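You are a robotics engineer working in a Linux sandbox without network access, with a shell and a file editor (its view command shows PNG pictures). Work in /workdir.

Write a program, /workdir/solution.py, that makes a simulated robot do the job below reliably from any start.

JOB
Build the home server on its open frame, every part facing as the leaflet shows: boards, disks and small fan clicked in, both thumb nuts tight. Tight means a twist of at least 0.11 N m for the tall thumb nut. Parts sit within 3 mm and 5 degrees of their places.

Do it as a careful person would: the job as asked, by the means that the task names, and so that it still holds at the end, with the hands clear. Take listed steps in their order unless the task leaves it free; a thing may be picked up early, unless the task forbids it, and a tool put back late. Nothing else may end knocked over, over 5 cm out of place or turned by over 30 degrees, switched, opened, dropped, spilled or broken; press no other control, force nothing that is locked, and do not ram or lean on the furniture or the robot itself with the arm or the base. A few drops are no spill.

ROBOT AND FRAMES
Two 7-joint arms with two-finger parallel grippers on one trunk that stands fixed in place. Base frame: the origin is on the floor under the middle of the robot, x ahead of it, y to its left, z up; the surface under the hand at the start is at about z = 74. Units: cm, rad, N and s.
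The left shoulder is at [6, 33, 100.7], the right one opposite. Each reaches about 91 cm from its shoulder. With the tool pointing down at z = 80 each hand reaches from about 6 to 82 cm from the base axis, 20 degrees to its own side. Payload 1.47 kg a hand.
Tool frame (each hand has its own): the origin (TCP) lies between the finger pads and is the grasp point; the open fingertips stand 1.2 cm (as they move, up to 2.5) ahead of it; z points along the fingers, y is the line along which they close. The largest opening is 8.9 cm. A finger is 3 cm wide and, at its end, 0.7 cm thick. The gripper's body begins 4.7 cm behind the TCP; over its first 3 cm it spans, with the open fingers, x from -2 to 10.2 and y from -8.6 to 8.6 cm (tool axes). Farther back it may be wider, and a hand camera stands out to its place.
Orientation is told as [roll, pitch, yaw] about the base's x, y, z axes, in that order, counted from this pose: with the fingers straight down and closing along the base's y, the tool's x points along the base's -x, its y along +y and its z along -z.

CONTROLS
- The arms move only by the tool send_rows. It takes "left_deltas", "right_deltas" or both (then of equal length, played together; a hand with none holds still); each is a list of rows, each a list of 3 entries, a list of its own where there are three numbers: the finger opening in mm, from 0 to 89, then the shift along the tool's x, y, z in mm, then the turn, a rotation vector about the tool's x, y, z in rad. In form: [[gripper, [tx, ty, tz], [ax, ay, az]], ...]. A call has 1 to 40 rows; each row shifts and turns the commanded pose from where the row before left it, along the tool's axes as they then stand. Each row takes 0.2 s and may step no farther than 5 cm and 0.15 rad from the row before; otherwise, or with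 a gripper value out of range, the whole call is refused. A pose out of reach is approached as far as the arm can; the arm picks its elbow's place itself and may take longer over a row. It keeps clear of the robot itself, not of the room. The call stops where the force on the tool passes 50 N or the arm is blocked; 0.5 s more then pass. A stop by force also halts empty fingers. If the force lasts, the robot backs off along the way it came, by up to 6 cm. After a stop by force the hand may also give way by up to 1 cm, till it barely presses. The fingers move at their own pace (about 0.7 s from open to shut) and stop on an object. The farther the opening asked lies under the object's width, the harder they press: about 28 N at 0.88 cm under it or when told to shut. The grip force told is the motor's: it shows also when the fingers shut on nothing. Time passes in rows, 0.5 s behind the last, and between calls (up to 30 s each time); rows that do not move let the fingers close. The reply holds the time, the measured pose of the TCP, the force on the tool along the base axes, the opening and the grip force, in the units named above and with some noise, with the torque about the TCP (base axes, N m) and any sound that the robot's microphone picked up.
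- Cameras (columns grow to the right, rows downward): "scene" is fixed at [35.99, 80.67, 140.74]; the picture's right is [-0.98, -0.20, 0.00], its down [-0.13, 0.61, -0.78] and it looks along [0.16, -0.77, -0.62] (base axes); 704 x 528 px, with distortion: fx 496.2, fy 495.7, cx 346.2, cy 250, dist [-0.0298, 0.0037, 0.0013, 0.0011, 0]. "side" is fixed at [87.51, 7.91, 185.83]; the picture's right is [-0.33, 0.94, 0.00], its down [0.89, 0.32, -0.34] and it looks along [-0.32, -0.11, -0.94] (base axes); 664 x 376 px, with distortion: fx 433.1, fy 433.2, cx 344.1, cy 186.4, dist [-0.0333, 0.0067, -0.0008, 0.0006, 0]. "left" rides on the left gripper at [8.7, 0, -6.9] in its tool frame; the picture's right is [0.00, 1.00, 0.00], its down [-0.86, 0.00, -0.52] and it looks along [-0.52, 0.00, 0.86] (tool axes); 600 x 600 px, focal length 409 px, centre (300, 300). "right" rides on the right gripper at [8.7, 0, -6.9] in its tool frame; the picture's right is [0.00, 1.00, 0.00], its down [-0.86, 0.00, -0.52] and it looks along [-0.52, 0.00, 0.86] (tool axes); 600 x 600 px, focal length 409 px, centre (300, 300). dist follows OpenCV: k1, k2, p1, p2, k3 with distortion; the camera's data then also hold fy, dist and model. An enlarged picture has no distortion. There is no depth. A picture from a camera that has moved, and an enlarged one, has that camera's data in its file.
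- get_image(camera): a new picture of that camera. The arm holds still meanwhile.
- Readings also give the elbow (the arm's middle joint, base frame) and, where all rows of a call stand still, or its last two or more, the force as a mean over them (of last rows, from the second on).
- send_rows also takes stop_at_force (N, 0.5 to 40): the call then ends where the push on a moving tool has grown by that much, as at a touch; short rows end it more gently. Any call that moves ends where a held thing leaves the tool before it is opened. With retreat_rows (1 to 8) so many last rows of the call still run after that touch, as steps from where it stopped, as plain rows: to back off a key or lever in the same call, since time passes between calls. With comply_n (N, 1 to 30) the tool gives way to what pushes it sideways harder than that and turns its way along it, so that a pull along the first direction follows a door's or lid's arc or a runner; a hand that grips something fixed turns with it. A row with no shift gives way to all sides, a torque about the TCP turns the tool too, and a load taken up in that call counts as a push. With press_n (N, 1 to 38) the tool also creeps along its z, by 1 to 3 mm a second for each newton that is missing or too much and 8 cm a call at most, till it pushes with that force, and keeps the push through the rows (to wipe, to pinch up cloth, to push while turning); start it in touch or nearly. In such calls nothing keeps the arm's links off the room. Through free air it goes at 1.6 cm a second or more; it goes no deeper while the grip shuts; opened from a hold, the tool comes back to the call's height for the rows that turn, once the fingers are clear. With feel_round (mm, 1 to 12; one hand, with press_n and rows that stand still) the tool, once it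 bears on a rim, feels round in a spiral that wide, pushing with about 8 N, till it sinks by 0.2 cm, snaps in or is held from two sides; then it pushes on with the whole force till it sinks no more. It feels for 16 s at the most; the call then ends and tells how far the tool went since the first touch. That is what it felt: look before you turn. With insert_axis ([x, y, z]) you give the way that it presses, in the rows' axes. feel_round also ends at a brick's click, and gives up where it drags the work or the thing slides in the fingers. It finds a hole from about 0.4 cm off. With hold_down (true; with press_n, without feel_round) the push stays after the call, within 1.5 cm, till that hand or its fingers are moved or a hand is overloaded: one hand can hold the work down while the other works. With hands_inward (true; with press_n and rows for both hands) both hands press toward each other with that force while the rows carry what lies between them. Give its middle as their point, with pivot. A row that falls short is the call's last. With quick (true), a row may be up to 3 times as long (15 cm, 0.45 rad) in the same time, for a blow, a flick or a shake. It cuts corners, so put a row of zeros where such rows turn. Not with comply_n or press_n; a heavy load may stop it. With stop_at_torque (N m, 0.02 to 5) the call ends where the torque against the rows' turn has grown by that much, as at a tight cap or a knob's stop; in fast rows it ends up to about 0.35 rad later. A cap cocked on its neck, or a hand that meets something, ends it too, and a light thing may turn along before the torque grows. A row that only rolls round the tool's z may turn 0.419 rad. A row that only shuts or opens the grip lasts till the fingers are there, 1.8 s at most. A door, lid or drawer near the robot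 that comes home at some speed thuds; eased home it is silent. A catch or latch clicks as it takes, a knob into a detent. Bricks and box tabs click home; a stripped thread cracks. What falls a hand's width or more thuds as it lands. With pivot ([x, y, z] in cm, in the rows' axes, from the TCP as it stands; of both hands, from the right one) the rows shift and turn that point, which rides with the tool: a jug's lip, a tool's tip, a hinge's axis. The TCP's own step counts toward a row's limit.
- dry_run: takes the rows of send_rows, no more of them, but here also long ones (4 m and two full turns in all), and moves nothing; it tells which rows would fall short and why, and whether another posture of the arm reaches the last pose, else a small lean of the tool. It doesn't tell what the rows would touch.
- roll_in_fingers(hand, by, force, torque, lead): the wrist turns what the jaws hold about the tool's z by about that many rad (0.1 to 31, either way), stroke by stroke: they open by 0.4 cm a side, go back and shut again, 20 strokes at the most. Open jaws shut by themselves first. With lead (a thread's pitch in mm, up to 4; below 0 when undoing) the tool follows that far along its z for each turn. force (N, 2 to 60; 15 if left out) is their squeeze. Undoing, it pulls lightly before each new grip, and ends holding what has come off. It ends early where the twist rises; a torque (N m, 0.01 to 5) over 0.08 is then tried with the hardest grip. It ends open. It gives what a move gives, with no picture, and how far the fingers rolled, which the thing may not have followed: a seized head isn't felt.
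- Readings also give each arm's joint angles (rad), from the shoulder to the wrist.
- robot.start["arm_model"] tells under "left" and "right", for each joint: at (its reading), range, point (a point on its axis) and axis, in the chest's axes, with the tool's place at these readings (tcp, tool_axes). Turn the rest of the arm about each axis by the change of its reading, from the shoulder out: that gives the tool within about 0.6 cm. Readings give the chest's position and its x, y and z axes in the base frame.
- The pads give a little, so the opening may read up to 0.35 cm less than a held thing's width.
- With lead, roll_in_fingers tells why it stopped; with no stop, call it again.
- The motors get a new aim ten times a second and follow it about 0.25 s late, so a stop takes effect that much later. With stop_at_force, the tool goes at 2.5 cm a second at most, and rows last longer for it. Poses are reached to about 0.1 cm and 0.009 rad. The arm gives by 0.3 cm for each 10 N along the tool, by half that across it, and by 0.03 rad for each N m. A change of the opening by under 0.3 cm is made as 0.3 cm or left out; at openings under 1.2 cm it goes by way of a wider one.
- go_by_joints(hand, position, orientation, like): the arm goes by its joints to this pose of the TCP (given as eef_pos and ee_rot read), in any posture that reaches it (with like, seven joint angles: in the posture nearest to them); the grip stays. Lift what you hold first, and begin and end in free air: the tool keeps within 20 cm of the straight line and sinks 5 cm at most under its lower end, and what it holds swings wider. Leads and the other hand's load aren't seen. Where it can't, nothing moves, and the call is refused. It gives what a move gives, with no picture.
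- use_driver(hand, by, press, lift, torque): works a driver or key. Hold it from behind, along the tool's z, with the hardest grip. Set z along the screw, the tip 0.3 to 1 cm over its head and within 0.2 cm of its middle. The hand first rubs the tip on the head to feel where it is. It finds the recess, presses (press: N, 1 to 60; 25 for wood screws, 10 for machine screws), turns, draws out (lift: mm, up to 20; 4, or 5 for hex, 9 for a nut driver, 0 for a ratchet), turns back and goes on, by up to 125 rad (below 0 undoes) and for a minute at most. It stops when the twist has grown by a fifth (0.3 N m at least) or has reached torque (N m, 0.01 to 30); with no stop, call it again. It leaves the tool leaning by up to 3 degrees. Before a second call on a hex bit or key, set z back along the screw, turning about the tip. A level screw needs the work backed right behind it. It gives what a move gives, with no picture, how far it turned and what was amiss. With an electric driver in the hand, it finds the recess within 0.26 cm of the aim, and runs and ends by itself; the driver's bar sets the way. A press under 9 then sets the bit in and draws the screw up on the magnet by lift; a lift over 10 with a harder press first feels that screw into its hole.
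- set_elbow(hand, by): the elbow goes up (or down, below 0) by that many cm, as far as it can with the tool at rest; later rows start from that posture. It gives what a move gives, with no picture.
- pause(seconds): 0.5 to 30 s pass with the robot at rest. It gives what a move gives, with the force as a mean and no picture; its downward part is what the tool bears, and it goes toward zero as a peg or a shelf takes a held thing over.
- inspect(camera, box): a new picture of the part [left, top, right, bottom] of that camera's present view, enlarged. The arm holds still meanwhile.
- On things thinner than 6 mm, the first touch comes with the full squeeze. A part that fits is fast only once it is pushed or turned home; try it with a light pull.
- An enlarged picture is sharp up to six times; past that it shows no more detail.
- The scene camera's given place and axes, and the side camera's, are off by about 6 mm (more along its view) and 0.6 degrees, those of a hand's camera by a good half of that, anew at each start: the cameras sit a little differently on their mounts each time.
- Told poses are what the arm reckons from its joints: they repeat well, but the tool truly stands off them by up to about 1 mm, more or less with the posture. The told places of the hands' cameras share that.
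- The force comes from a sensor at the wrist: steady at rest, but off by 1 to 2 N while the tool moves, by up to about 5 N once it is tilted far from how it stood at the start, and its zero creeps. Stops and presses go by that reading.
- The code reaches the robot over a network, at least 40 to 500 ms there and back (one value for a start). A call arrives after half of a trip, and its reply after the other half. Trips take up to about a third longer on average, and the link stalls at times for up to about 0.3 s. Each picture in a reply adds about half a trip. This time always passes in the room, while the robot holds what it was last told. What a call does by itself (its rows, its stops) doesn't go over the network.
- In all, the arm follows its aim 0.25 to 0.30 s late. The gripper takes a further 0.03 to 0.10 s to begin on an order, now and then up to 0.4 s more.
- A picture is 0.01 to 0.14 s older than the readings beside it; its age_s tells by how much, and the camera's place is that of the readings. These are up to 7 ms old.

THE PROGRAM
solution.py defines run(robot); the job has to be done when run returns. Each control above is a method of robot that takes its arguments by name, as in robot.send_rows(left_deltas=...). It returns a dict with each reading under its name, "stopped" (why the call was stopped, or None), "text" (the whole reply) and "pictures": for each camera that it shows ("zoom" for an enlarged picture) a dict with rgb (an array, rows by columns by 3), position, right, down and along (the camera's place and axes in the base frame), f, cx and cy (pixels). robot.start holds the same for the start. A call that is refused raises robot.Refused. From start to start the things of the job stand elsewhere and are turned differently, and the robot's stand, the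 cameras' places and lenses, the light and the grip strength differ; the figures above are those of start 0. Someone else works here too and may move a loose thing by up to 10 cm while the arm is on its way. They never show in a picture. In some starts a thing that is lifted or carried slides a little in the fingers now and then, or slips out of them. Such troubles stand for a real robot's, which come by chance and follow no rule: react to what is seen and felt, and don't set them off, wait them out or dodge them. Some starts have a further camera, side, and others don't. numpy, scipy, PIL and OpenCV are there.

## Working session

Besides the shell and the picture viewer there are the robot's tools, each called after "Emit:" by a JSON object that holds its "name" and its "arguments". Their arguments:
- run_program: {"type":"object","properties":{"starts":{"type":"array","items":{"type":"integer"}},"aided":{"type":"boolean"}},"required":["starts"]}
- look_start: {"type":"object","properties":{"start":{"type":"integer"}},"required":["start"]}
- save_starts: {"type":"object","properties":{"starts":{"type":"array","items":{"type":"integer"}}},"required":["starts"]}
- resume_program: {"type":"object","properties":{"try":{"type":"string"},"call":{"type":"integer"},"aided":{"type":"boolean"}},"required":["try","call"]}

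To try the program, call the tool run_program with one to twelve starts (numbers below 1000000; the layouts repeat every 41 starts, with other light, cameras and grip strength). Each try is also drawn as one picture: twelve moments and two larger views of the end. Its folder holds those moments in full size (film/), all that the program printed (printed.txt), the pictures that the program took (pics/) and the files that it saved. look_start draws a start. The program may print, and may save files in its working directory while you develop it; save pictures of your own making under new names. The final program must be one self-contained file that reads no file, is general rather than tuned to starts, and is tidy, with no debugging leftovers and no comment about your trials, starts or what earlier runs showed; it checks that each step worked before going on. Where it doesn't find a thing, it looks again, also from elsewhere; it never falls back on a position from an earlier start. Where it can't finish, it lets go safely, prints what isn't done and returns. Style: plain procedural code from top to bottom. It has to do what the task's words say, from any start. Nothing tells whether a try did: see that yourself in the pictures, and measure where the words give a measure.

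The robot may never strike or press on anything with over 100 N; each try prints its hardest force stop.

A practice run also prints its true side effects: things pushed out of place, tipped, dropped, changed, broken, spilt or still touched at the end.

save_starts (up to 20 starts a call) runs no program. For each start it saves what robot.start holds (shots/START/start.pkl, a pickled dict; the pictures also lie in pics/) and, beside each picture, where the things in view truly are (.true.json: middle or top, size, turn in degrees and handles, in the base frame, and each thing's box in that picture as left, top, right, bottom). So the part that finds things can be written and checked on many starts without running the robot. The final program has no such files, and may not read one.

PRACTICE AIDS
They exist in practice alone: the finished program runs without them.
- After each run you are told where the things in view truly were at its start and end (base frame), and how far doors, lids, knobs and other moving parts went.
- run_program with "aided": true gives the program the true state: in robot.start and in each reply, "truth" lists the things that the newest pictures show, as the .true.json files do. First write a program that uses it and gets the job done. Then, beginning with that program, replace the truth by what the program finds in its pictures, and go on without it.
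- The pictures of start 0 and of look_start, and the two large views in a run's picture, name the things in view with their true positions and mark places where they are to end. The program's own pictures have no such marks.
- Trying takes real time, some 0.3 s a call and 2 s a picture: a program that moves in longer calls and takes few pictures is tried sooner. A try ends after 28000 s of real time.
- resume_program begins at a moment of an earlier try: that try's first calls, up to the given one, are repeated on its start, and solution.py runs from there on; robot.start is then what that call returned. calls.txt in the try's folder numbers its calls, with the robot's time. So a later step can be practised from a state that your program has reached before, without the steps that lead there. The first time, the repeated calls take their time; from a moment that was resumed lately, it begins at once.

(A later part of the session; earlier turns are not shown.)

```bash
cd /workdir && cat src/10_geometry.py src/20_models.py src/30_fit.py
```

```text
import itertools

import cv2
import numpy as np
from scipy.spatial.transform import Rotation

# ---------------------------------------------------------------- geometry
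# Lengths are in cm. A pose is a 4 x 4 matrix.

TABLE = 74.0
UP = np.array([0.0, 0.0, 1.0])


def unit(v):
    return v / np.maximum(np.linalg.norm(v, axis=-1, keepdims=True), 1e-9)


def pose(position=(0, 0, 0), axes=None):
    T = np.eye(4)
    T[:3, 3] = position
    if axes is not None:
        T[:3, :3] = axes
    return T


def shift(x, y, z):
    return pose((x, y, z))


def turn(x, y, z):
    """The pose that only turns, by this rotation vector."""
    return pose(axes=cv2.Rodrigues(np.array([x, y, z], float))[0])


def inverse(T):
    return np.linalg.inv(T)


def apply(T, points):
    return np.asarray(points, float) @ T[:3, :3].T + T[:3, 3]


def rotation_vector(T):
    return Rotation.from_matrix(T[:3, :3]).as_rotvec()


def difference(A, B):
    """Distance and angle between two poses."""
    cosine = (np.sum(A[:3, :3] * B[:3, :3]) - 1) / 2
    return np.linalg.norm(A[:3, 3] - B[:3, 3]), np.arccos(np.clip(cosine, -1, 1))


def blend(A, B, share):
    step = turn(*share * rotation_vector(inverse(A) @ B))
    return pose(A[:3, 3] + share * (B[:3, 3] - A[:3, 3]), (A @ step)[:3, :3])


def raised(T, height):
    return shift(0, 0, height) @ T


def backed(T, distance):
    """Tool poses drawn back upward, square to the line along which the fingers close."""
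    closing, T = T[..., :3, 1], T.copy()
    T[..., :3, 3] += distance * unit(UP - closing[..., 2:] * closing)
    return T


def wrapped(angle):
    return (angle + np.pi) % (2 * np.pi) - np.pi


# ---------------------------------------------------------------- the shapes of the things
# Each thing is a set of boxes and upright cylinders. Its axes are those that it has in the
# finished server: x to the right and y to the back in the leaflet's view from above.

# A material's look is told against the table's: red over green, yellow over blue and brightness
# (see opponent), each with its spread.
LOOKS = {
    'table': ((0, 0, -0.04), (0.05, 0.07, 0.22)), 'white': ((0.15, 0.2, 0.2), (0.06, 0.07, 0.1)),
    'black': ((0.14, 0.19, -0.55), (0.09, 0.1, 0.24)), 'green': ((-0.16, 0.2, -0.35), (0.14, 0.1, 0.28)),
    'teal': ((-0.38, -0.16, -0.22), (0.16, 0.12, 0.25)), 'red': ((0.85, 0.6, -0.4), (0.3, 0.2, 0.35)),
    'blue': ((-0.08, -0.38, -0.35), (0.12, 0.2, 0.3)), 'copper': ((0.56, 0.88, -0.38), (0.2, 0.33, 0.35)),
    'yellow': ((0.31, 1.35, -0.04), (0.1, 0.45, 0.22)), 'brass': ((0.29, 0.9, -0.1), (0.12, 0.4, 0.28)),
    'cream': ((0.17, 0.29, 0.17), (0.06, 0.08, 0.15)), 'grey': ((0.13, 0.18, -0.02), (0.06, 0.07, 0.13)),
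    'pink': ((0.47, 0.3, 0.1), (0.1, 0.1, 0.2)), 'paper': ((0.17, 0.27, 0.1), (0.07, 0.1, 0.2)),
    'metal': ((0.14, 0.2, 0.08), (0.07, 0.09, 0.27)), 'unknown': ((0, 0, 0), (9, 9, 9)),
}
TABLE_LOOK = np.array([-0.15, -0.18, 2.44])
MATERIALS = list(LOOKS)
METAL, UNKNOWN = MATERIALS.index('metal'), MATERIALS.index('unknown')
COLOURS, COLOUR_SPREADS = np.array(list(LOOKS.values()), np.float32).transpose(1, 0, 2)


def box(material, x, y, z, bevel=0.0):
    """Each of x, y is a (from, to) range or a half width."""
    x, y = [(-a, a) if np.isscalar(a) else sorted(a) for a in (x, y)]
    return [(MATERIALS.index(material), (x[0], y[0], z[0]), (x[1], y[1], z[1]), False, bevel)]


def cylinder(material, x, y, radius, z):
    return [(MATERIALS.index(material), (x - radius, y - radius, z[0]), (x + radius, y + radius, z[1]), True, 0.0)]


def mark(material, x, y, z):
    """A patch of colour on a face, whose outline is not exact."""
    return box(material, x, y, (z - 0.02, z + 0.01), None)


def guides(x, y, half_x, half_y, z, cheek, wall=0.3):
    """Two U-shaped guides that take the ends of a part; the halves are their outer measures."""
    solids = []
    for end in (-1, 1):
        for side in (-1, 1):
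            if half_x > half_y:
                solids += box('black', (x + end * half_x, x + end * (half_x - cheek)),
                              (y + side * half_y, y + side * (half_y - wall)), z)
            else:
                solids += box('black', (x + side * half_x, x + side * (half_x - wall)),
                              (y + end * half_y, y + end * (half_y - cheek)), z)
        if half_x > half_y:
            solids += box('black', (x + end * half_x, x + end * (half_x - wall)), (y - half_y, y + half_y), z)
        else:
            solids += box('black', (x - half_x, x + half_x), (y + end * half_y, y + end * (half_y - wall)), z)
    return solids


def edge_samples(solids, spacing):
    """Points along all edges: place, direction, both face normals, rounding radius and solid."""
    rows = []
    for index, (material, low, high, is_round, bevel) in enumerate(solids):
        if material == UNKNOWN or bevel is None:
            continue
        low, high = np.array(low, float), np.array(high, float)
        middle, half = (low + high) / 2, (high - low) / 2

        def along(axis):
            reach = half[axis] - bevel - 0.1
            count = int(min(2 * reach / spacing + 1, 24)) if reach > 0 else 0
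            return [np.eye(3)[axis] * reach * ((2 * k + 1) / count - 1) for k in range(count)]

        if is_round:
            count = int(np.clip(6.3 * half[0] / spacing, 12, 28))
            for angle in np.arange(count) * 2 * np.pi / count:
                out = np.array([np.cos(angle), np.sin(angle), 0])
                for end in (-UP, UP):
                    rows.append(np.r_[middle + half * (out + end), np.cross(UP, out), out, end, 0, index])
            for step in along(2):
                for way in (-UP, UP):
                    rows.append(np.r_[middle + step, way, np.zeros(6), half[0], index])
            continue
        for axis in range(3):
            for first in np.eye(3)[(axis + 1) % 3] * [[-1], [1]]:
                for second in np.eye(3)[(axis + 2) % 3] * [[-1], [1]]:
                    corner = middle + (half - bevel) * (first + second)
                    rows += [np.r_[corner + step, np.eye(3)[axis], first, second, bevel, index]
                             for step in along(axis)]
    return np.array(rows)


def shape(solids, spacing=None):
    material, low, high, is_round, _ = [np.array(column) for column in zip(*solids)]
    return dict(material=material, low=low.astype(float), high=high.astype(float), round=is_round,
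                middle=(low.min(0) + high.max(0)) / 2, half=(high.max(0) - low.min(0)) / 2,
                edges=edge_samples(solids, spacing) if spacing else None)


BOARD_HOLES = [(-7.8, -7.8), (7.8, -7.8), (-5.0, 7.8), (2.8, 7.8)]
PLATE = 0.8
BOARD_AT = (-5.0, -2.2, 1.6)
STUDS = [(-0.8, -2.1), (-0.8, 6.5)]


def frame_solids():
    solids = box('white', 16.5, 11.25, (0.3, PLATE), 0.1) + box('unknown', 15, 10, (0, 0.3))
    for x, y in BOARD_HOLES:
        solids += cylinder('brass', x + BOARD_AT[0], y + BOARD_AT[1], 0.4, (PLATE, BOARD_AT[2]))
    for x in (-10.0, 0.0):
        solids += guides(x, 9.3, 4.35, 1.6, (PLATE, 3.4), 1.1)
    for x in (6.0, 8.8):
        solids += guides(x, -2.5, 0.7, 5.35, (PLATE, 3.0), 1.1)
    return solids + guides(13.8, -2.5, 2.4, 7.9, (PLATE, 2.4), 1.5, 0.35)


def board_solids():
    solids = box('green', 8.5, 8.5, (0, 0.16)) + box('metal', (-8.5, -6.1), (-4.45, 6.75), (0.16, 3.35), 0.08)
    solids += box('cream', (-3.1, 1.5), (-0.1, 4.5), (0.16, 0.46))
    for x in (-3.13, 1.53):
        for y in (-0.13, 4.53):
            inward_x, inward_y = np.sign(-0.8 - x), np.sign(2.2 - y)
            solids += box('cream', (x, x + 0.9 * inward_x), (y, y + 0.3 * inward_y), (0.46, 0.86))
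            solids += box('cream', (x, x + 0.3 * inward_x), (y, y + 0.9 * inward_y), (0.46, 0.86))
    for x in (4.7, 7.1):
        solids += box('black', (x - 0.4, x + 0.4), (-5.6, 8.0), (0.16, 0.86))
    solids += box('cream', (-4.8, 1.8), (-7.0, -6.2), (0.16, 0.86))
    solids += box('black', (-5.0, 2.5), (-5.0, -3.6), (0.16, 0.56)) + box('black', (4.5, 6.6), (-8.0, -6.6), (0.16, 0.46))
    for x, y in STUDS:
        solids += cylinder('black', x, y, 0.6, (0.16, 1.7)) + cylinder('metal', x, y, 0.2, (1.7, 3.1))
    return solids + box('unknown', (-5.7, -5.1), (-2.3, 6.0), (0.16, 0.95))


SHAPES = {
    'frame': shape(frame_solids(), 0.35),
    'board': shape(board_solids(), 0.3),
    'processor': shape(box('green', 2.0, 2.0, (0, 0.2)) + box('metal', 1.93, 1.93, (0.2, 0.7), 0.08)
                       + mark('yellow', (-1.8, -1.0), (-1.8, -1.0), 0.7), 0.15),
    'memory': shape(box('red', 0.35, 6.65, (0.6, 3.4), 0.08) + box('brass', 0.08, 6.5, (0, 0.6)), 0.15),
    'cooler': shape(box('copper', 2.75, 2.55, (0.8, 3.2)) + box('metal', 0.8, 5.1, (0.6, 0.78))
                    + box('unknown', 1.8, 1.8, (0, 0.6)) + box('black', (2.55, 2.8), 1.5, (3.2, 3.55))
                    + box('black', (-2.8, -2.55), 1.5, (3.2, 3.55)), 0.15),
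    'nut': shape(cylinder('metal', 0, 0, 0.74, (0, 0.2)) + cylinder('metal', 0, 0, 0.45, (0.2, 2.8))
                 + cylinder('metal', 0, 0, 0.82, (2.8, 4.2)), 0.1),
    'small fan': shape(box('black', 2.5, 2.5, (0, 1.4)) + mark('copper', 1.6, 1.6, 1.4)
                       + mark('black', 0.75, 0.75, 1.401), 0.15),
    'card': shape(box('teal', 4.5, 0.08, (0.6, 5.6)) + box('brass', 3.0, 0.1, (0, 0.6))
                  + box('black', (-1.8, 2.4), 0.62, (2.2, 5.4)) + box('metal', (-4.5, -2.8), 0.75, (2.4, 4.0))
                  + box('metal', (-4.6, -4.5), 0.9, (1.0, 6.6)), 0.15),
    'disk': shape(box('blue', 0.35, 5.0, (0, 7.0), 0.1) + box('white', 0.351, 4.0, (2.8, 6.1), None), 0.2),
    'power supply': shape(box('grey', 2.0, 7.5, (0, 8.15), 0.1) + box('yellow', 1.4, (-6.85, -4.05), (8.15, 8.16)), 0.2),
    'large fan': shape(box('black', 4.0, 1.25, (0, 8.0)) + box('unknown', 2.9, 1.251, (1.1, 6.9)), 0.2),
    'leaflet': shape(box('paper', 21.0, (0, 0.3), (0.5, 30.3)), 1.0),
    'leaflet stand': shape(box('paper', 21.0, (0, 0.3), (0.5, 30.3)) + box('unknown', 22.5, (0.3, 24.0), (0, 27.0))),
    'leaflet foot': shape(box('paper', 21.0, (0, 0.3), (0.5, 9.0)), 1.0),
    'holder': shape(box('black', 10.0, 7.5, (0, 0.6), 0.12) + box('black', 0.45, 2.8, (0.6, 2.0))
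                    + sum((guides(x, 0, 0.7, 7.0, (0.6, 2.4), 1.45) for x in (-8.4, -4.2)), [])
                    + sum((guides(x, 0, 0.7, 5.35, (0.6, 2.4), 1.45) for x in (4.2, 8.4)), []), 0.4),
}
SYMMETRY = {'memory': 2, 'cooler': 2, 'small fan': 4, 'disk': 2, 'large fan': 2, 'nut': 12}


def fingertip(opening):
    """How far the fingertips stand ahead of the TCP: they swing on a parallelogram."""
    return np.sqrt(5.5 ** 2 - (opening / 2 - 0.9) ** 2) - 3.0


def hand_shape(opening, swell=0.0):
    tip, inner = fingertip(opening), opening / 2
    solids = (box('unknown', 2.7, 5.1, (-8.0, -4.7)) + box('unknown', (-5.7, 3.8), 5.4, (-17.0, -8.0))
              + box('unknown', (7.3, 11.0), 1.6, (-9.8, -6.3)) + box('unknown', (3.8, 7.3), 0.8, (-12.5, -7.8)))
    for side in (-1, 1):
        for width, start, thick, z in [(1.6, 0, 0.7, (tip - 1.0, tip)), (1.6, 0, 1.3, (tip - 4.0, tip - 1.0)),
                                       (1.6, 0.2, 3.2, (tip - 5.4, tip - 4.0)),
                                       (1.2, 0.2, min(5.3, 8.6 - inner), (-8.0, tip - 5.4))]:
            solids += box('unknown', width + swell, (side * (inner + start - swell), side * (inner + thick + swell)),
                          (z[0], z[1] + swell))
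    return shape(solids)


def thing(kind, T=np.eye(4), own_shape=None):
    return dict(kind=kind, shape=own_shape or SHAPES[kind], T=T, mounted=[], uneven=kind in ('board', 'card'))


def group_of(item):
    return [item] + item['mounted']


def put_at(item, T):
    """Notes a new pose for a thing and for all that is mounted on it."""
    change = T @ inverse(item['T'])
    for each in item['mounted']:
        each['T'] = change @ each['T']
    item['T'] = T


def copy_at(item, T):
    twin = dict(item, mounted=[dict(each) for each in item['mounted']])
    put_at(twin, T)
    return twin


def among(item, things):
    return any(item is each for each in things)


def without(things, *some):
    return [each for each in things if not among(each, some)]


def corners_of(item):
    return apply(item['T'], corners(item['shape']))


def middle_of(item):
    return apply(item['T'], item['shape']['middle'])


# ---------------------------------------------------------------- fitting a shape to a picture's edges

def project(view, points):
    """Pixel columns and rows, and depth, of points in the base frame."""
    local = apply(inverse(view['T']), points)
    depth = np.maximum(local[..., 2], 0.5)
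    return local[..., :2] / depth[..., None] * view['f'] + view['centre'], depth


def slab_hits(origin, rays, low, high):
    """Where rays enter and leave boxes, for each axis."""
    safe = np.where(np.abs(rays) < 1e-9, 1e-9, rays)[:, None]
    a, b = (low - origin) / safe, (high - origin) / safe
    return np.minimum(a, b), np.maximum(a, b)


def cast(origin, rays, things):
    """Distance, material and owner (index, -1 for the table) of what each ray meets first."""
    distance = np.where(rays[:, 2] < -1e-3, (TABLE - origin[2]) / np.minimum(rays[:, 2], -1e-3), 1e3)
    material = np.where(distance < 200, 0, UNKNOWN)
    owner = np.full(len(rays), -1)
    for index, item in enumerate(things):
        form, start = item['shape'], apply(inverse(item['T']), origin)
        local = rays @ item['T'][:3, :3]
        enter, leave = slab_hits(start, local, form['middle'] - form['half'], form['middle'] + form['half'])
        near = np.flatnonzero(enter.max(2)[:, 0] < leave.min(2)[:, 0])
        if not len(near):
            continue
        local = local[near]
        enter, leave = slab_hits(start, local, form['low'], form['high'])
        enter, leave = enter.max(2), leave.min(2)
        for k in np.flatnonzero(form['round']):
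            offset = start[:2] - (form['low'][k, :2] + form['high'][k, :2]) / 2
            radius = (form['high'][k, 0] - form['low'][k, 0]) / 2
            square = np.maximum(np.sum(local[:, :2] ** 2, 1), 1e-9)
            closest = -(local[:, :2] @ offset) / square
            chord = closest ** 2 - (offset @ offset - radius ** 2) / square
            chord = np.where(chord > 0, np.sqrt(np.abs(chord)), -1.0)
            enter[:, k] = np.maximum(enter[:, k], closest - chord)
            leave[:, k] = np.minimum(leave[:, k], closest + chord)
        enter = np.where((enter < leave) & (enter > 1.5), enter, np.inf)
        first = enter.argmin(1)
        reach = enter[np.arange(len(near)), first]
        nearer = reach < distance[near]
        near = near[nearer]
        distance[near], material[near], owner[near] = reach[nearer], form['material'][first[nearer]], index
    return distance, material, owner


def outline(view, item, others):
    """The points of a thing where the picture should show a change of colour."""
    T, samples, eye = item['T'], item['shape']['edges'], view['T'][:3, 3]
    rays = unit(samples[:, :3] - apply(inverse(T), eye))
    first, second = np.sum(rays * samples[:, 6:9], 1), np.sum(rays * samples[:, 9:12], 1)
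    keep = (first * second <= 0) & (np.abs(np.sum(rays * samples[:, 3:6], 1)) < 0.97)
    samples, rays = samples[keep], rays[keep]
    out = unit(np.cross(samples[:, 3:6], rays))
    out *= np.where(np.sum(out * (samples[:, 6:9] + samples[:, 9:12]), 1) < 0, -1, 1)[:, None]
    points, out = apply(T, samples[:, :3] + samples[:, 12:13] * out), out @ T[:3, :3].T
    pixels, depth = project(view, points)
    keep = np.all((pixels > 6) & (pixels < np.array(view['log'].shape[1::-1]) - 6), 1) & (depth > 2)
    samples, points, out, pixels, depth = samples[keep], points[keep], out[keep], pixels[keep], depth[keep]
    beside = out * (np.maximum(1.5 * depth / view['f'], 0.05) + 0.45 * samples[:, 12] * samples[:, 6:9].any(1))[:, None]
    things = [item] + without(others, item) + view['hands']
    inner = cast(eye, unit(points - beside - eye), things)
    outer = cast(eye, unit(points + beside - eye), things)
    distance, own = np.linalg.norm(points - eye, axis=1), item['shape']['material'][samples[:, 13].astype(int)]
    keep = ((inner[2] == 0) & (inner[1] == own) & (inner[0] > distance - 1.0) & (outer[1] != own)
            & (outer[0] > distance - 0.5) & (outer[1] != UNKNOWN))
    ray = unit(points - eye)
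    across = (project(view, points + 0.01 * out)[0] - pixels) / 0.01
    tangent = unit(project(view, points + 0.01 * np.cross(out, ray))[0] - pixels)
    normal = tangent[:, ::-1] * [1, -1]
    scale = np.sum(across * normal, 1)
    found = dict(points=points, out=out, pixels=pixels, normal=normal * np.sign(scale)[:, None], scale=np.abs(scale),
                 inside=own, outside=outer[1], samples=samples)
    return {key: value[keep] for key, value in found.items()}


def opponent(log_colour):
    """Two colour differences, and brightness at a low weight, as shading changes it most."""
    red, green, blue = np.moveaxis(log_colour, -1, 0)
    return np.stack([(red - green) * 0.71, (red + green - 2 * blue) * 0.41, (red + green + blue) * 0.17], -1)


def find_edges(view, line, reach):
    """Offsets (cm, outward) and strengths of the fitting colour changes near each outline point."""
    step = np.maximum(reach * line['scale'] / 12, 0.7)
    blur = float(np.round(0.6 * np.median(step), 1))
    image = cv2.GaussianBlur(view['log'], (0, 0), blur) if blur > 0.5 else view['log']
    offsets = np.arange(-14, 15) * step[:, None]
    profile = 0
    for aside in (-2, -1, 0, 1, 2):
        base = line['pixels'] - 0.5 + aside * np.minimum(step, 1.5)[:, None] * line['normal'][:, ::-1] * [1, -1]
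        where = (base[:, None] + offsets[..., None] * line['normal'][:, None]).astype(np.float32)
        profile = profile + cv2.remap(image, where, None, cv2.INTER_LINEAR, borderMode=cv2.BORDER_REPLICATE) / 5
    change = opponent(profile[:, :-2] - profile[:, 2:])
    expected = unit(COLOURS[line['inside']] - COLOURS[line['outside']])
    size = np.linalg.norm(change, axis=2)
    agreement = np.sum(change * expected[:, None], 2) / np.maximum(size, 1e-6)
    shiny = (line['inside'] >= METAL) | (line['outside'] >= METAL)
    gate = np.where(shiny[:, None], 0.8, np.clip((agreement - 0.1) / 0.6, 0, 1))
    level = np.linalg.norm(np.exp(profile[:, :-2] / 2) - np.exp(profile[:, 2:] / 2), axis=2)
    before, peak, after = level[:, :-2], level[:, 1:-1], level[:, 2:]
    between = np.clip((before - after) / np.minimum(2 * (before - 2 * peak + after), -1e-6), -0.5, 0.5)
    strength = (size * gate)[:, 1:-1] * (peak >= before) * (peak > after)
    strength = strength ** 2 / (strength ** 2 + (0.03 + 0.4 * strength.max(1, keepdims=True)) ** 2)
    return (offsets[:, 2:-2] + between * step[:, None]) / line['scale'][:, None], strength ** 2


def pose_change(step, about):
    """The small motion (shift, rotation vector) in the axes of the pose 'about', as a base-frame pose."""
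    return about @ pose(step[:3], turn(*step[3:])[:3, :3]) @ inverse(about)


def motion_rows(line, about):
    """How each outline point moves outward under a small motion in the axes of 'about'."""
    lever = np.cross(line['points'] - about[:3, 3], line['out'])
    return np.hstack([line['out'] @ about[:3, :3], lever @ about[:3, :3]])


def solve_edges(rows, offsets, strengths, grain, reach, spread, so_far):
    """The motion that brings most outline points onto edges, held back by what is known already."""
    step, prior = np.zeros(rows.shape[1]), 1 / np.square(spread)
    for width in reach * np.array([0.6, 0.45, 0.35, 0.25, 0.2, 0.15]):
        width = np.hypot(width, grain)
        weights = strengths * np.exp(-0.5 * ((offsets - (rows @ step)[:, None]) / width[:, None]) ** 2)
        weights /= (weights.sum(1, keepdims=True) + 0.05) * 6 * width[:, None] ** 2
        information = (rows.T * weights.sum(1)) @ rows + np.diag(prior)
        step = np.linalg.solve(information, rows.T @ (weights * offsets).sum(1) - prior * so_far)
    return step


def fit(item, views, others, spread, about=None, reaches=(0.8, 0.4, 0.2, 0.12, 0.1)):
    """Moves a thing, with all that is mounted on it, onto its edges in the pictures. 'spread' is the doubt
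    about its pose along and about the axes of 'about'. Returns the share of its outline that was found."""
    about = pose(middle_of(item)) if about is None else about
    so_far, group = np.zeros(6), group_of(item)
    others = without(others, *group) + group
    for reach in reaches:
        lines = [(view, outline(view, each, others)) for view in views for each in group]
        lines = [(view, line) for view, line in lines if len(line['points']) >= 4]
        item['seen'] = sum(len(line['points']) for _, line in lines)
        if item['seen'] < 12:
            return 0.0
        offsets, strengths = [np.vstack(part) for part in zip(*[find_edges(view, line, reach) for view, line in lines])]
        rows = np.vstack([motion_rows(line, about) for _, line in lines])
        grain = np.concatenate([0.6 / line['scale'] + 0.008 for _, line in lines])
        step = solve_edges(rows, offsets, strengths, grain, reach, spread, so_far)
        so_far += step
        put_at(item, pose_change(step, about) @ item['T'])
    close = np.abs(offsets - (rows @ step)[:, None]) < 2 * grain[:, None] + 0.02
    return float(np.mean((strengths * close).max(1) > 0.12))
```

```bash
cd /workdir && cat src/35_search.py src/40_kinematics.py src/45_clearance.py
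```

```text
# ---------------------------------------------------------------- searching pictures for a thing

CELL = 0.3
RIM = 17
SHRINK = 2


def rays_through(view, pixels):
    return unit(np.c_[(pixels - view['centre']) / view['f'], np.ones(len(pixels))]) @ view['T'][:3, :3].T


def study(view, things):
    """Adds to a wide view how much each pixel looks like each material, and what known things explain."""
    size = len(view['log']) // SHRINK
    colour = opponent(cv2.resize(view['log'], (size, size), interpolation=cv2.INTER_AREA))
    table = TABLE_LOOK
    for width in ([0.12, 0.16, 0.4], [0.06, 0.08, 0.3]):
        similar = colour[np.all(np.abs(colour - table) < width, 2)]
        table = np.median(similar, 0) if len(similar) > 300 else table
    away = (colour[:, :, None] - table.astype(np.float32) - COLOURS) / COLOUR_SPREADS
    view['likeness'] = np.exp(-0.25 * np.sum(away ** 2, 3) ** 1.3).transpose(2, 0, 1).copy()
    view['likeness'][MATERIALS.index('paper')] = 1 - view['likeness'][0]
    view['depth'], view['explained'] = np.full((size, size), 300, np.float32), np.zeros((size, size), np.float32)
    for item in view['hands'] + things:
        explain(view, item)


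def pixels_of(view, item):
    """Rows, columns, depths and materials of the pixels that would show a thing."""
    pixels = project(view, apply(item['T'], corners(item['shape'])))[0] / SHRINK
    (left, top), (right, bottom) = np.clip([pixels.min(0), pixels.max(0) + 1], 0, len(view['depth'])).astype(int)
    rows, columns = np.mgrid[top:bottom, left:right].reshape(2, -1)
    depth, material, owner = cast(view['T'][:3, 3], rays_through(view, (np.c_[columns, rows] + 0.5) * SHRINK),
                                  group_of(item))
    shown = (owner >= 0) & (depth < view['depth'][rows, columns] + 0.3)
    return rows[shown], columns[shown], depth[shown], material[shown]


def explain(view, item):
    rows, columns, depth, material = pixels_of(view, item)
    view['depth'][rows, columns] = depth
    for index in set(material) - {UNKNOWN}:
        mask = np.zeros_like(view['depth'])
        mask[rows[material == index], columns[material == index]] = 1
        fitting = cv2.dilate(mask, np.ones((5, 5))) * np.minimum(2 * view['likeness'][index], 1)
        view['explained'] = np.maximum(view['explained'], cv2.dilate(fitting, np.ones((3, 3))))


def evidence(views, area, height, material):
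    """A map of how much the views speak for this material (None: for nothing new) at this height."""
    points = np.float32(np.dstack(np.meshgrid(*area, [height], indexing='ij')))
    total, count, free = 0, 0.4, 0
    for view in views:
        local = cv2.transform(points, inverse(view['T'])[:3])
        where = (local[..., :2] * (view['f'] / np.maximum(local[..., 2:], 1)) + np.float32(view['centre'])) / SHRINK - 0.5
        depth, explained, likeness = [cv2.remap(layer, where, None, cv2.INTER_LINEAR) for layer in
                                      (view['depth'], view['explained'], view['likeness'][material or 0])]
        seen = depth > np.sqrt(np.einsum('ijk,ijk->ij', local, local)) - 1.0
        total, count = total + seen * (1 - 0.9 * explained) * likeness, count + seen * (1 - 0.6 * explained)
        free = np.maximum(free, np.where(seen, np.maximum(likeness, explained), 0.3))
    return np.float32(free if material is None else total / count)


def stencil(item):
    """A thing seen from straight above, as weighted masks for each height and material and for its rim."""
    reach = int(np.linalg.norm(apply(item['T'], corners(item['shape']))[:, :2], axis=1).max() / CELL) + 5
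    cells = np.mgrid[-reach:reach + 1, -reach:reach + 1].reshape(2, -1).T * CELL
    eye = np.array([0, 0, 5000.0])
    depth, material, owner = [part.reshape(2 * reach + 1, -1) for part in
                              cast(eye, unit(np.c_[cells, np.full(len(cells), TABLE)] - eye), group_of(item))]
    inside = owner >= 0
    tops = np.where(inside, eye[2] - depth, 0).astype(np.float32)
    spacing = 1.5
    rim = (cv2.dilate(inside.astype(np.uint8), np.ones((7, 7))) > cv2.dilate(inside.astype(np.uint8), np.ones((3, 3))))
    groups = [(int(index), inside & (material == index), tops) for index in set(material[inside]) - {UNKNOWN}]
    shares = np.array([mask.sum() ** 0.3 for _, mask, _ in groups])
    groups.append((None, rim, cv2.dilate(tops, np.ones((7, 7)))))
    layers = []
    for (index, mask, heights), share in zip(groups, [*0.65 * shares / shares.sum(), 0.35]):
        levels = np.round((heights - tops.max()) / spacing)
        for level in set(levels[mask]):
            part = mask & (levels == level)
            layers.append((heights[part].mean(), index, np.float32(part * share / mask.sum())))
    return layers


def guesses(views, area, item, rest, count, yaws=None):
    """The likeliest poses of a thing that rests like this, found by turning and sliding its stencil.
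    The area's rim, where the table's edges are, is left out."""
    layers = stencil(copy_at(item, rest))
    maps = [evidence(views, area, height, material) for height, material, _ in layers]
    size = len(layers[0][2])
    if yaws is None:
        yaws = np.arange(0, 360 // SYMMETRY.get(item['kind'], 1) if rest[2, 2] > 0.99 else 360, 6 if size > 60 else 10)
    scores = []
    for yaw in yaws:
        spin = cv2.getRotationMatrix2D((size // 2, size // 2), float(yaw), 1)
        scores.append(sum(cv2.filter2D(each, -1, cv2.warpAffine(mask, spin, (size, size)), borderType=cv2.BORDER_CONSTANT)
                          for each, (_, _, mask) in zip(maps, layers)))
    scores, found = np.array(scores) * np.pad(np.ones(np.subtract(maps[0].shape, 2 * RIM)), RIM), []
    for _ in range(count):
        index, row, column = np.unravel_index(scores.argmax(), scores.shape)
        found.append((scores.max(), shift(area[0][row], area[1][column], 0) @ turn(0, 0, np.radians(yaws[index])) @ rest))
        alike = np.abs(wrapped(np.radians(yaws - yaws[index]))) < 0.6
        scores[alike, max(row - 6, 0):row + 7, max(column - 6, 0):column + 7] = 0
    return found


def strange_places(views, area, things):
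    """Places on or beside the known things where the views show something that is none of them."""
    strange = [dict(view, likeness=1 - view['likeness'][[0, MATERIALS.index('pink')]].max(0, keepdims=True)) for view in views]
    odds = np.max([cv2.GaussianBlur(evidence(strange, area, TABLE + height, 0), (0, 0), 3) for height in range(1, 10)], 0)
    near, found = np.zeros(odds.shape, np.uint8), []
    for each in things:
        cells = (corners_of(each)[:, 1::-1] - [area[1][0], area[0][0]]) / CELL
        cv2.fillConvexPoly(near, cv2.convexHull(np.int32(cells)), int(each['kind'] != 'leaflet'))
    odds = (odds - 0.6 * cv2.GaussianBlur(odds, (0, 0), 12)) * cv2.dilate(near, np.ones((13, 13)))
    for _ in range(5):
        row, column = np.unravel_index(odds.argmax(), odds.shape)
        odds[max(row - 8, 0):row + 9, max(column - 8, 0):column + 9] = 0
        found.append(shift(area[0][row], area[1][column], 0))
    return found


def settled(item, T, things):
    """The pose straight under or over T in which a thing is as low as the table and the known things allow."""
    lowest = raised(T, TABLE - corners_of(copy_at(item, T))[:, 2].min())
    poses = [raised(lowest, height) for height in np.arange(0, 10, 0.5)]
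    return poses[np.argmax(clearance(item['shape'], poses, things) > -0.5)]


def tumbled(item, T, things, angle):
    """Poses in which a thing may rest at the place of T, turned from it at random by about this angle."""
    about = pose(middle_of(copy_at(item, T)))
    return [settled(item, about @ turn(*spin) @ inverse(about) @ T, things) for spin in np.random.normal(0, angle, (20, 3))]


def agreement(item, views):
    """How well the colours that a thing would show at its pose agree with the views (0 to 1)."""
    sums, counts = np.zeros(len(MATERIALS)), np.zeros(len(MATERIALS))
    for view in views:
        rows, columns, _, material = pixels_of(view, item)
        likeness = view['likeness'][material, rows, columns] * (1 - 0.7 * view['explained'][rows, columns])
        sums += np.bincount(material, likeness, len(MATERIALS))
        counts += np.bincount(material, minlength=len(MATERIALS))
    sums, counts = sums[:UNKNOWN], counts[:UNKNOWN]
    return float(np.sum(sums / (counts + 3) * counts ** 0.3) / max(np.sum(counts ** 0.3), 1))


def resting(kind, R=None, level=TABLE):
    """The pose of a thing that is turned by R and rests on this level, with its middle over the origin."""
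    T = np.eye(4) if R is None else R
    points = apply(T, corners(SHAPES[kind]))
    return shift(*-apply(T, SHAPES[kind]['middle'])[:2], level - points[:, 2].min()) @ T


def is_possible(item, things):
    """Whether a thing at its pose is clear of the table and of the others, within what a fit may be off."""
    same = [each for each in things if each['kind'] == item['kind']]
    return (corners_of(item)[:, 2].min() > TABLE - 0.7 and clearance(item['shape'], item['T'], same)[0] > -0.25
            and (item['kind'] in ('frame', 'holder') or clearance(item['shape'], item['T'], things)[0] > -0.8))


def best_match(item, poses, views, things, spread):
    """The score (0 to 1) and the pose of the best fit of a thing, beginning from each of these rough poses."""
    found = [(0.0, item['T'])]
    for T in poses:
        twin = copy_at(item, T)
        share = fit(twin, views, things, spread, reaches=(1.6, 1.0, 0.6, 0.4) if spread[2] > 0.3 else (0.8, 0.5, 0.35))
        if is_possible(twin, things):
            found.append((np.sqrt(share * agreement(twin, views)), twin['T']))
    return max(found, key=lambda each: each[0])


def look_alikes(item, T):
    """The poses in which a thing fills about the same box as at T."""
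    half, middle = item['shape']['half'], item['shape']['middle']
    return [T @ shift(*middle) @ pose(axes=R) @ shift(*-middle) for R in Rotation.create_group('O').as_matrix()
            if np.abs(np.abs(R) @ half - half).max() < 0.3]


# ---------------------------------------------------------------- the arms' kinematics

TOOL_DOWN = np.diag([-1.0, 1.0, -1.0])
EASY_POSTURE = np.array([0.0, 0.0, 0.0, 1.9, 0.0, 1.2, 0.0])
JOINT_MARGIN = 0.16


def arm_model(reading, hand):
    told = reading['arm_model'][hand]
    chest = pose(reading['chest position'], np.array(reading['chest axes']).T)
    axes = unit(np.array(told['axis']) @ chest[:3, :3].T)
    tool = pose(told['tcp'], Rotation.from_matrix(np.array(told['tool_axes']).T).as_matrix())
    return dict(at=np.array(told['at']), limits=np.array(told['range']).T + [[JOINT_MARGIN], [-JOINT_MARGIN]],
                points=apply(chest, told['point']), axes=axes, tool=chest @ tool,
                skews=np.array([np.cross(np.eye(3), axis) for axis in axes]))


def forward(model, joints):
    """Tool poses, and points on and directions of the joints' axes, for rows of joint angles."""
    T = np.tile(np.eye(4), (len(joints), 1, 1))
    link, points, axes = T.copy(), [], []
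    for angle, point, axis, skew in zip((joints - model['at']).T, model['points'], model['axes'], model['skews']):
        points.append(T[:, :3, :3] @ point + T[:, :3, 3])
        axes.append(T[:, :3, :3] @ axis)
        angle = angle[:, None, None]
        link[:, :3, :3] = np.eye(3) + np.sin(angle) * skew + (1 - np.cos(angle)) * (skew @ skew)
        link[:, :3, 3] = point - link[:, :3, :3] @ point
        T = T @ link
    return T @ model['tool'], np.stack(points, 1), np.stack(axes, 1)


def postures(model, goals, start=None):
    """Elbow-up joint angles for tool poses, and whether they reach them with the wrist not bent back."""
    goals = np.asarray(goals)
    low, high = model['limits']
    if start is None:
        wrist = goals[:, :3, 3] - 18 * goals[:, :3, 2] - model['points'][0]
        joints = np.tile(EASY_POSTURE, (len(goals), 1))
        joints[:, 0] = np.arctan2(wrist[:, 1], wrist[:, 0]) * model['axes'][0, 2]
    else:
        joints = np.broadcast_to(start, (len(goals), 7)).copy()
    for count in range(24):
        T, points, axes = forward(model, joints)
        twist = Rotation.from_matrix(goals[:, :3, :3] @ T[:, :3, :3].transpose(0, 2, 1)).as_rotvec()
        if count == 0 and start is None:
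            joints[:, 6] = wrapped(np.sum(twist * axes[:, 6], 1))
            continue
        error = np.hstack([goals[:, :3, 3] - T[:, :3, 3], 25 * twist])
        jacobian = np.concatenate([np.cross(axes, T[:, None, :3, 3] - points), 25 * axes], 2)
        free = count < 8 and start is None
        if not free:
            pull = np.einsum('nji,ni->nj', jacobian, error)
            jacobian *= ~((joints <= low) & (pull < 0) | (joints >= high) & (pull > 0))[..., None]
        ease = -joints * [0, 0, 0.4, 0, 0.2, 0, 0] * (count < 16)
        square = jacobian.transpose(0, 2, 1) @ jacobian + (1.0 + 0.5 * np.sum(error ** 2, 1))[:, None, None] * np.eye(6)
        rest = error - np.einsum('nji,nj->ni', jacobian, ease)
        joints += ease + (jacobian @ np.linalg.solve(square, rest[..., None]))[..., 0]
        joints = np.c_[np.clip(joints, low, high)[:, :6], wrapped(joints[:, 6])] if free else np.clip(joints, low, high)
    return joints, (np.linalg.norm(error, axis=1) < 0.1) & (joints[:, 5] > -0.1)


def strain(joints):
    """A cost for postures with the elbow nearly straight or folded, or the wrist near its limits."""
    over = np.maximum([1.1 - joints[:, 3], joints[:, 3] - 2.4, 0.5 - joints[:, 5], np.abs(joints[:, 6]) - 2.7], 0)
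    return np.where(joints[:, 3] > 0.5, [2, 6, 4, 4] @ over ** 2, np.inf)


# ---------------------------------------------------------------- keeping clear of things

def box_gaps(poses, first, second):
    """The least gap between two sets of boxes (middles, halves), for poses of the first in the second."""
    axes, own = np.broadcast_to(np.eye(3), (len(poses), 3, 3)), poses[:, :3, :3].transpose(0, 2, 1)
    crossed = np.cross(axes[:, :, None], own[:, None]).reshape(-1, 9, 3)
    axes = np.concatenate([axes, own, unit(crossed + 1e-7)], 1)
    own = axes @ poses[:, :3, :3]
    apart = (own @ first[0].T + axes @ poses[:, :3, 3:])[..., None] - (axes @ second[0].T)[:, :, None]
    reach = (np.abs(own) @ first[1].T)[..., None] + (np.abs(axes) @ second[1].T)[:, :, None]
    return (np.abs(apart) - reach).max(1).min((1, 2))


def clearance(form, poses, things, enough=3.0):
    """For each pose of a shape, its gap to the nearest of the things; below 0 they overlap."""
    poses = np.asarray(poses).reshape(-1, 4, 4)
    least = np.full(len(poses), enough)
    for item in things:
        local, pair = inverse(item['T']) @ poses, (form, item['shape'])
        rough = box_gaps(local, *[(each['middle'][None], each['half'][None]) for each in pair])
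        near = np.flatnonzero((rough < least) & (least > -0.3))
        boxes = [((each['high'] + each['low']) / 2, (each['high'] - each['low']) / 2) for each in pair]
        for some in np.array_split(near, len(near) // 200 + 1) if len(near) else []:
            least[some] = np.minimum(least[some], box_gaps(local[some], *boxes))
    return least


def corners(form):
    """The corners of all of a shape's boxes."""
    ends = np.array(np.meshgrid([0, 1], [0, 1], [0, 1])).reshape(3, -1).T
    return np.where(ends[:, None], form['high'], form['low']).reshape(-1, 3)
```

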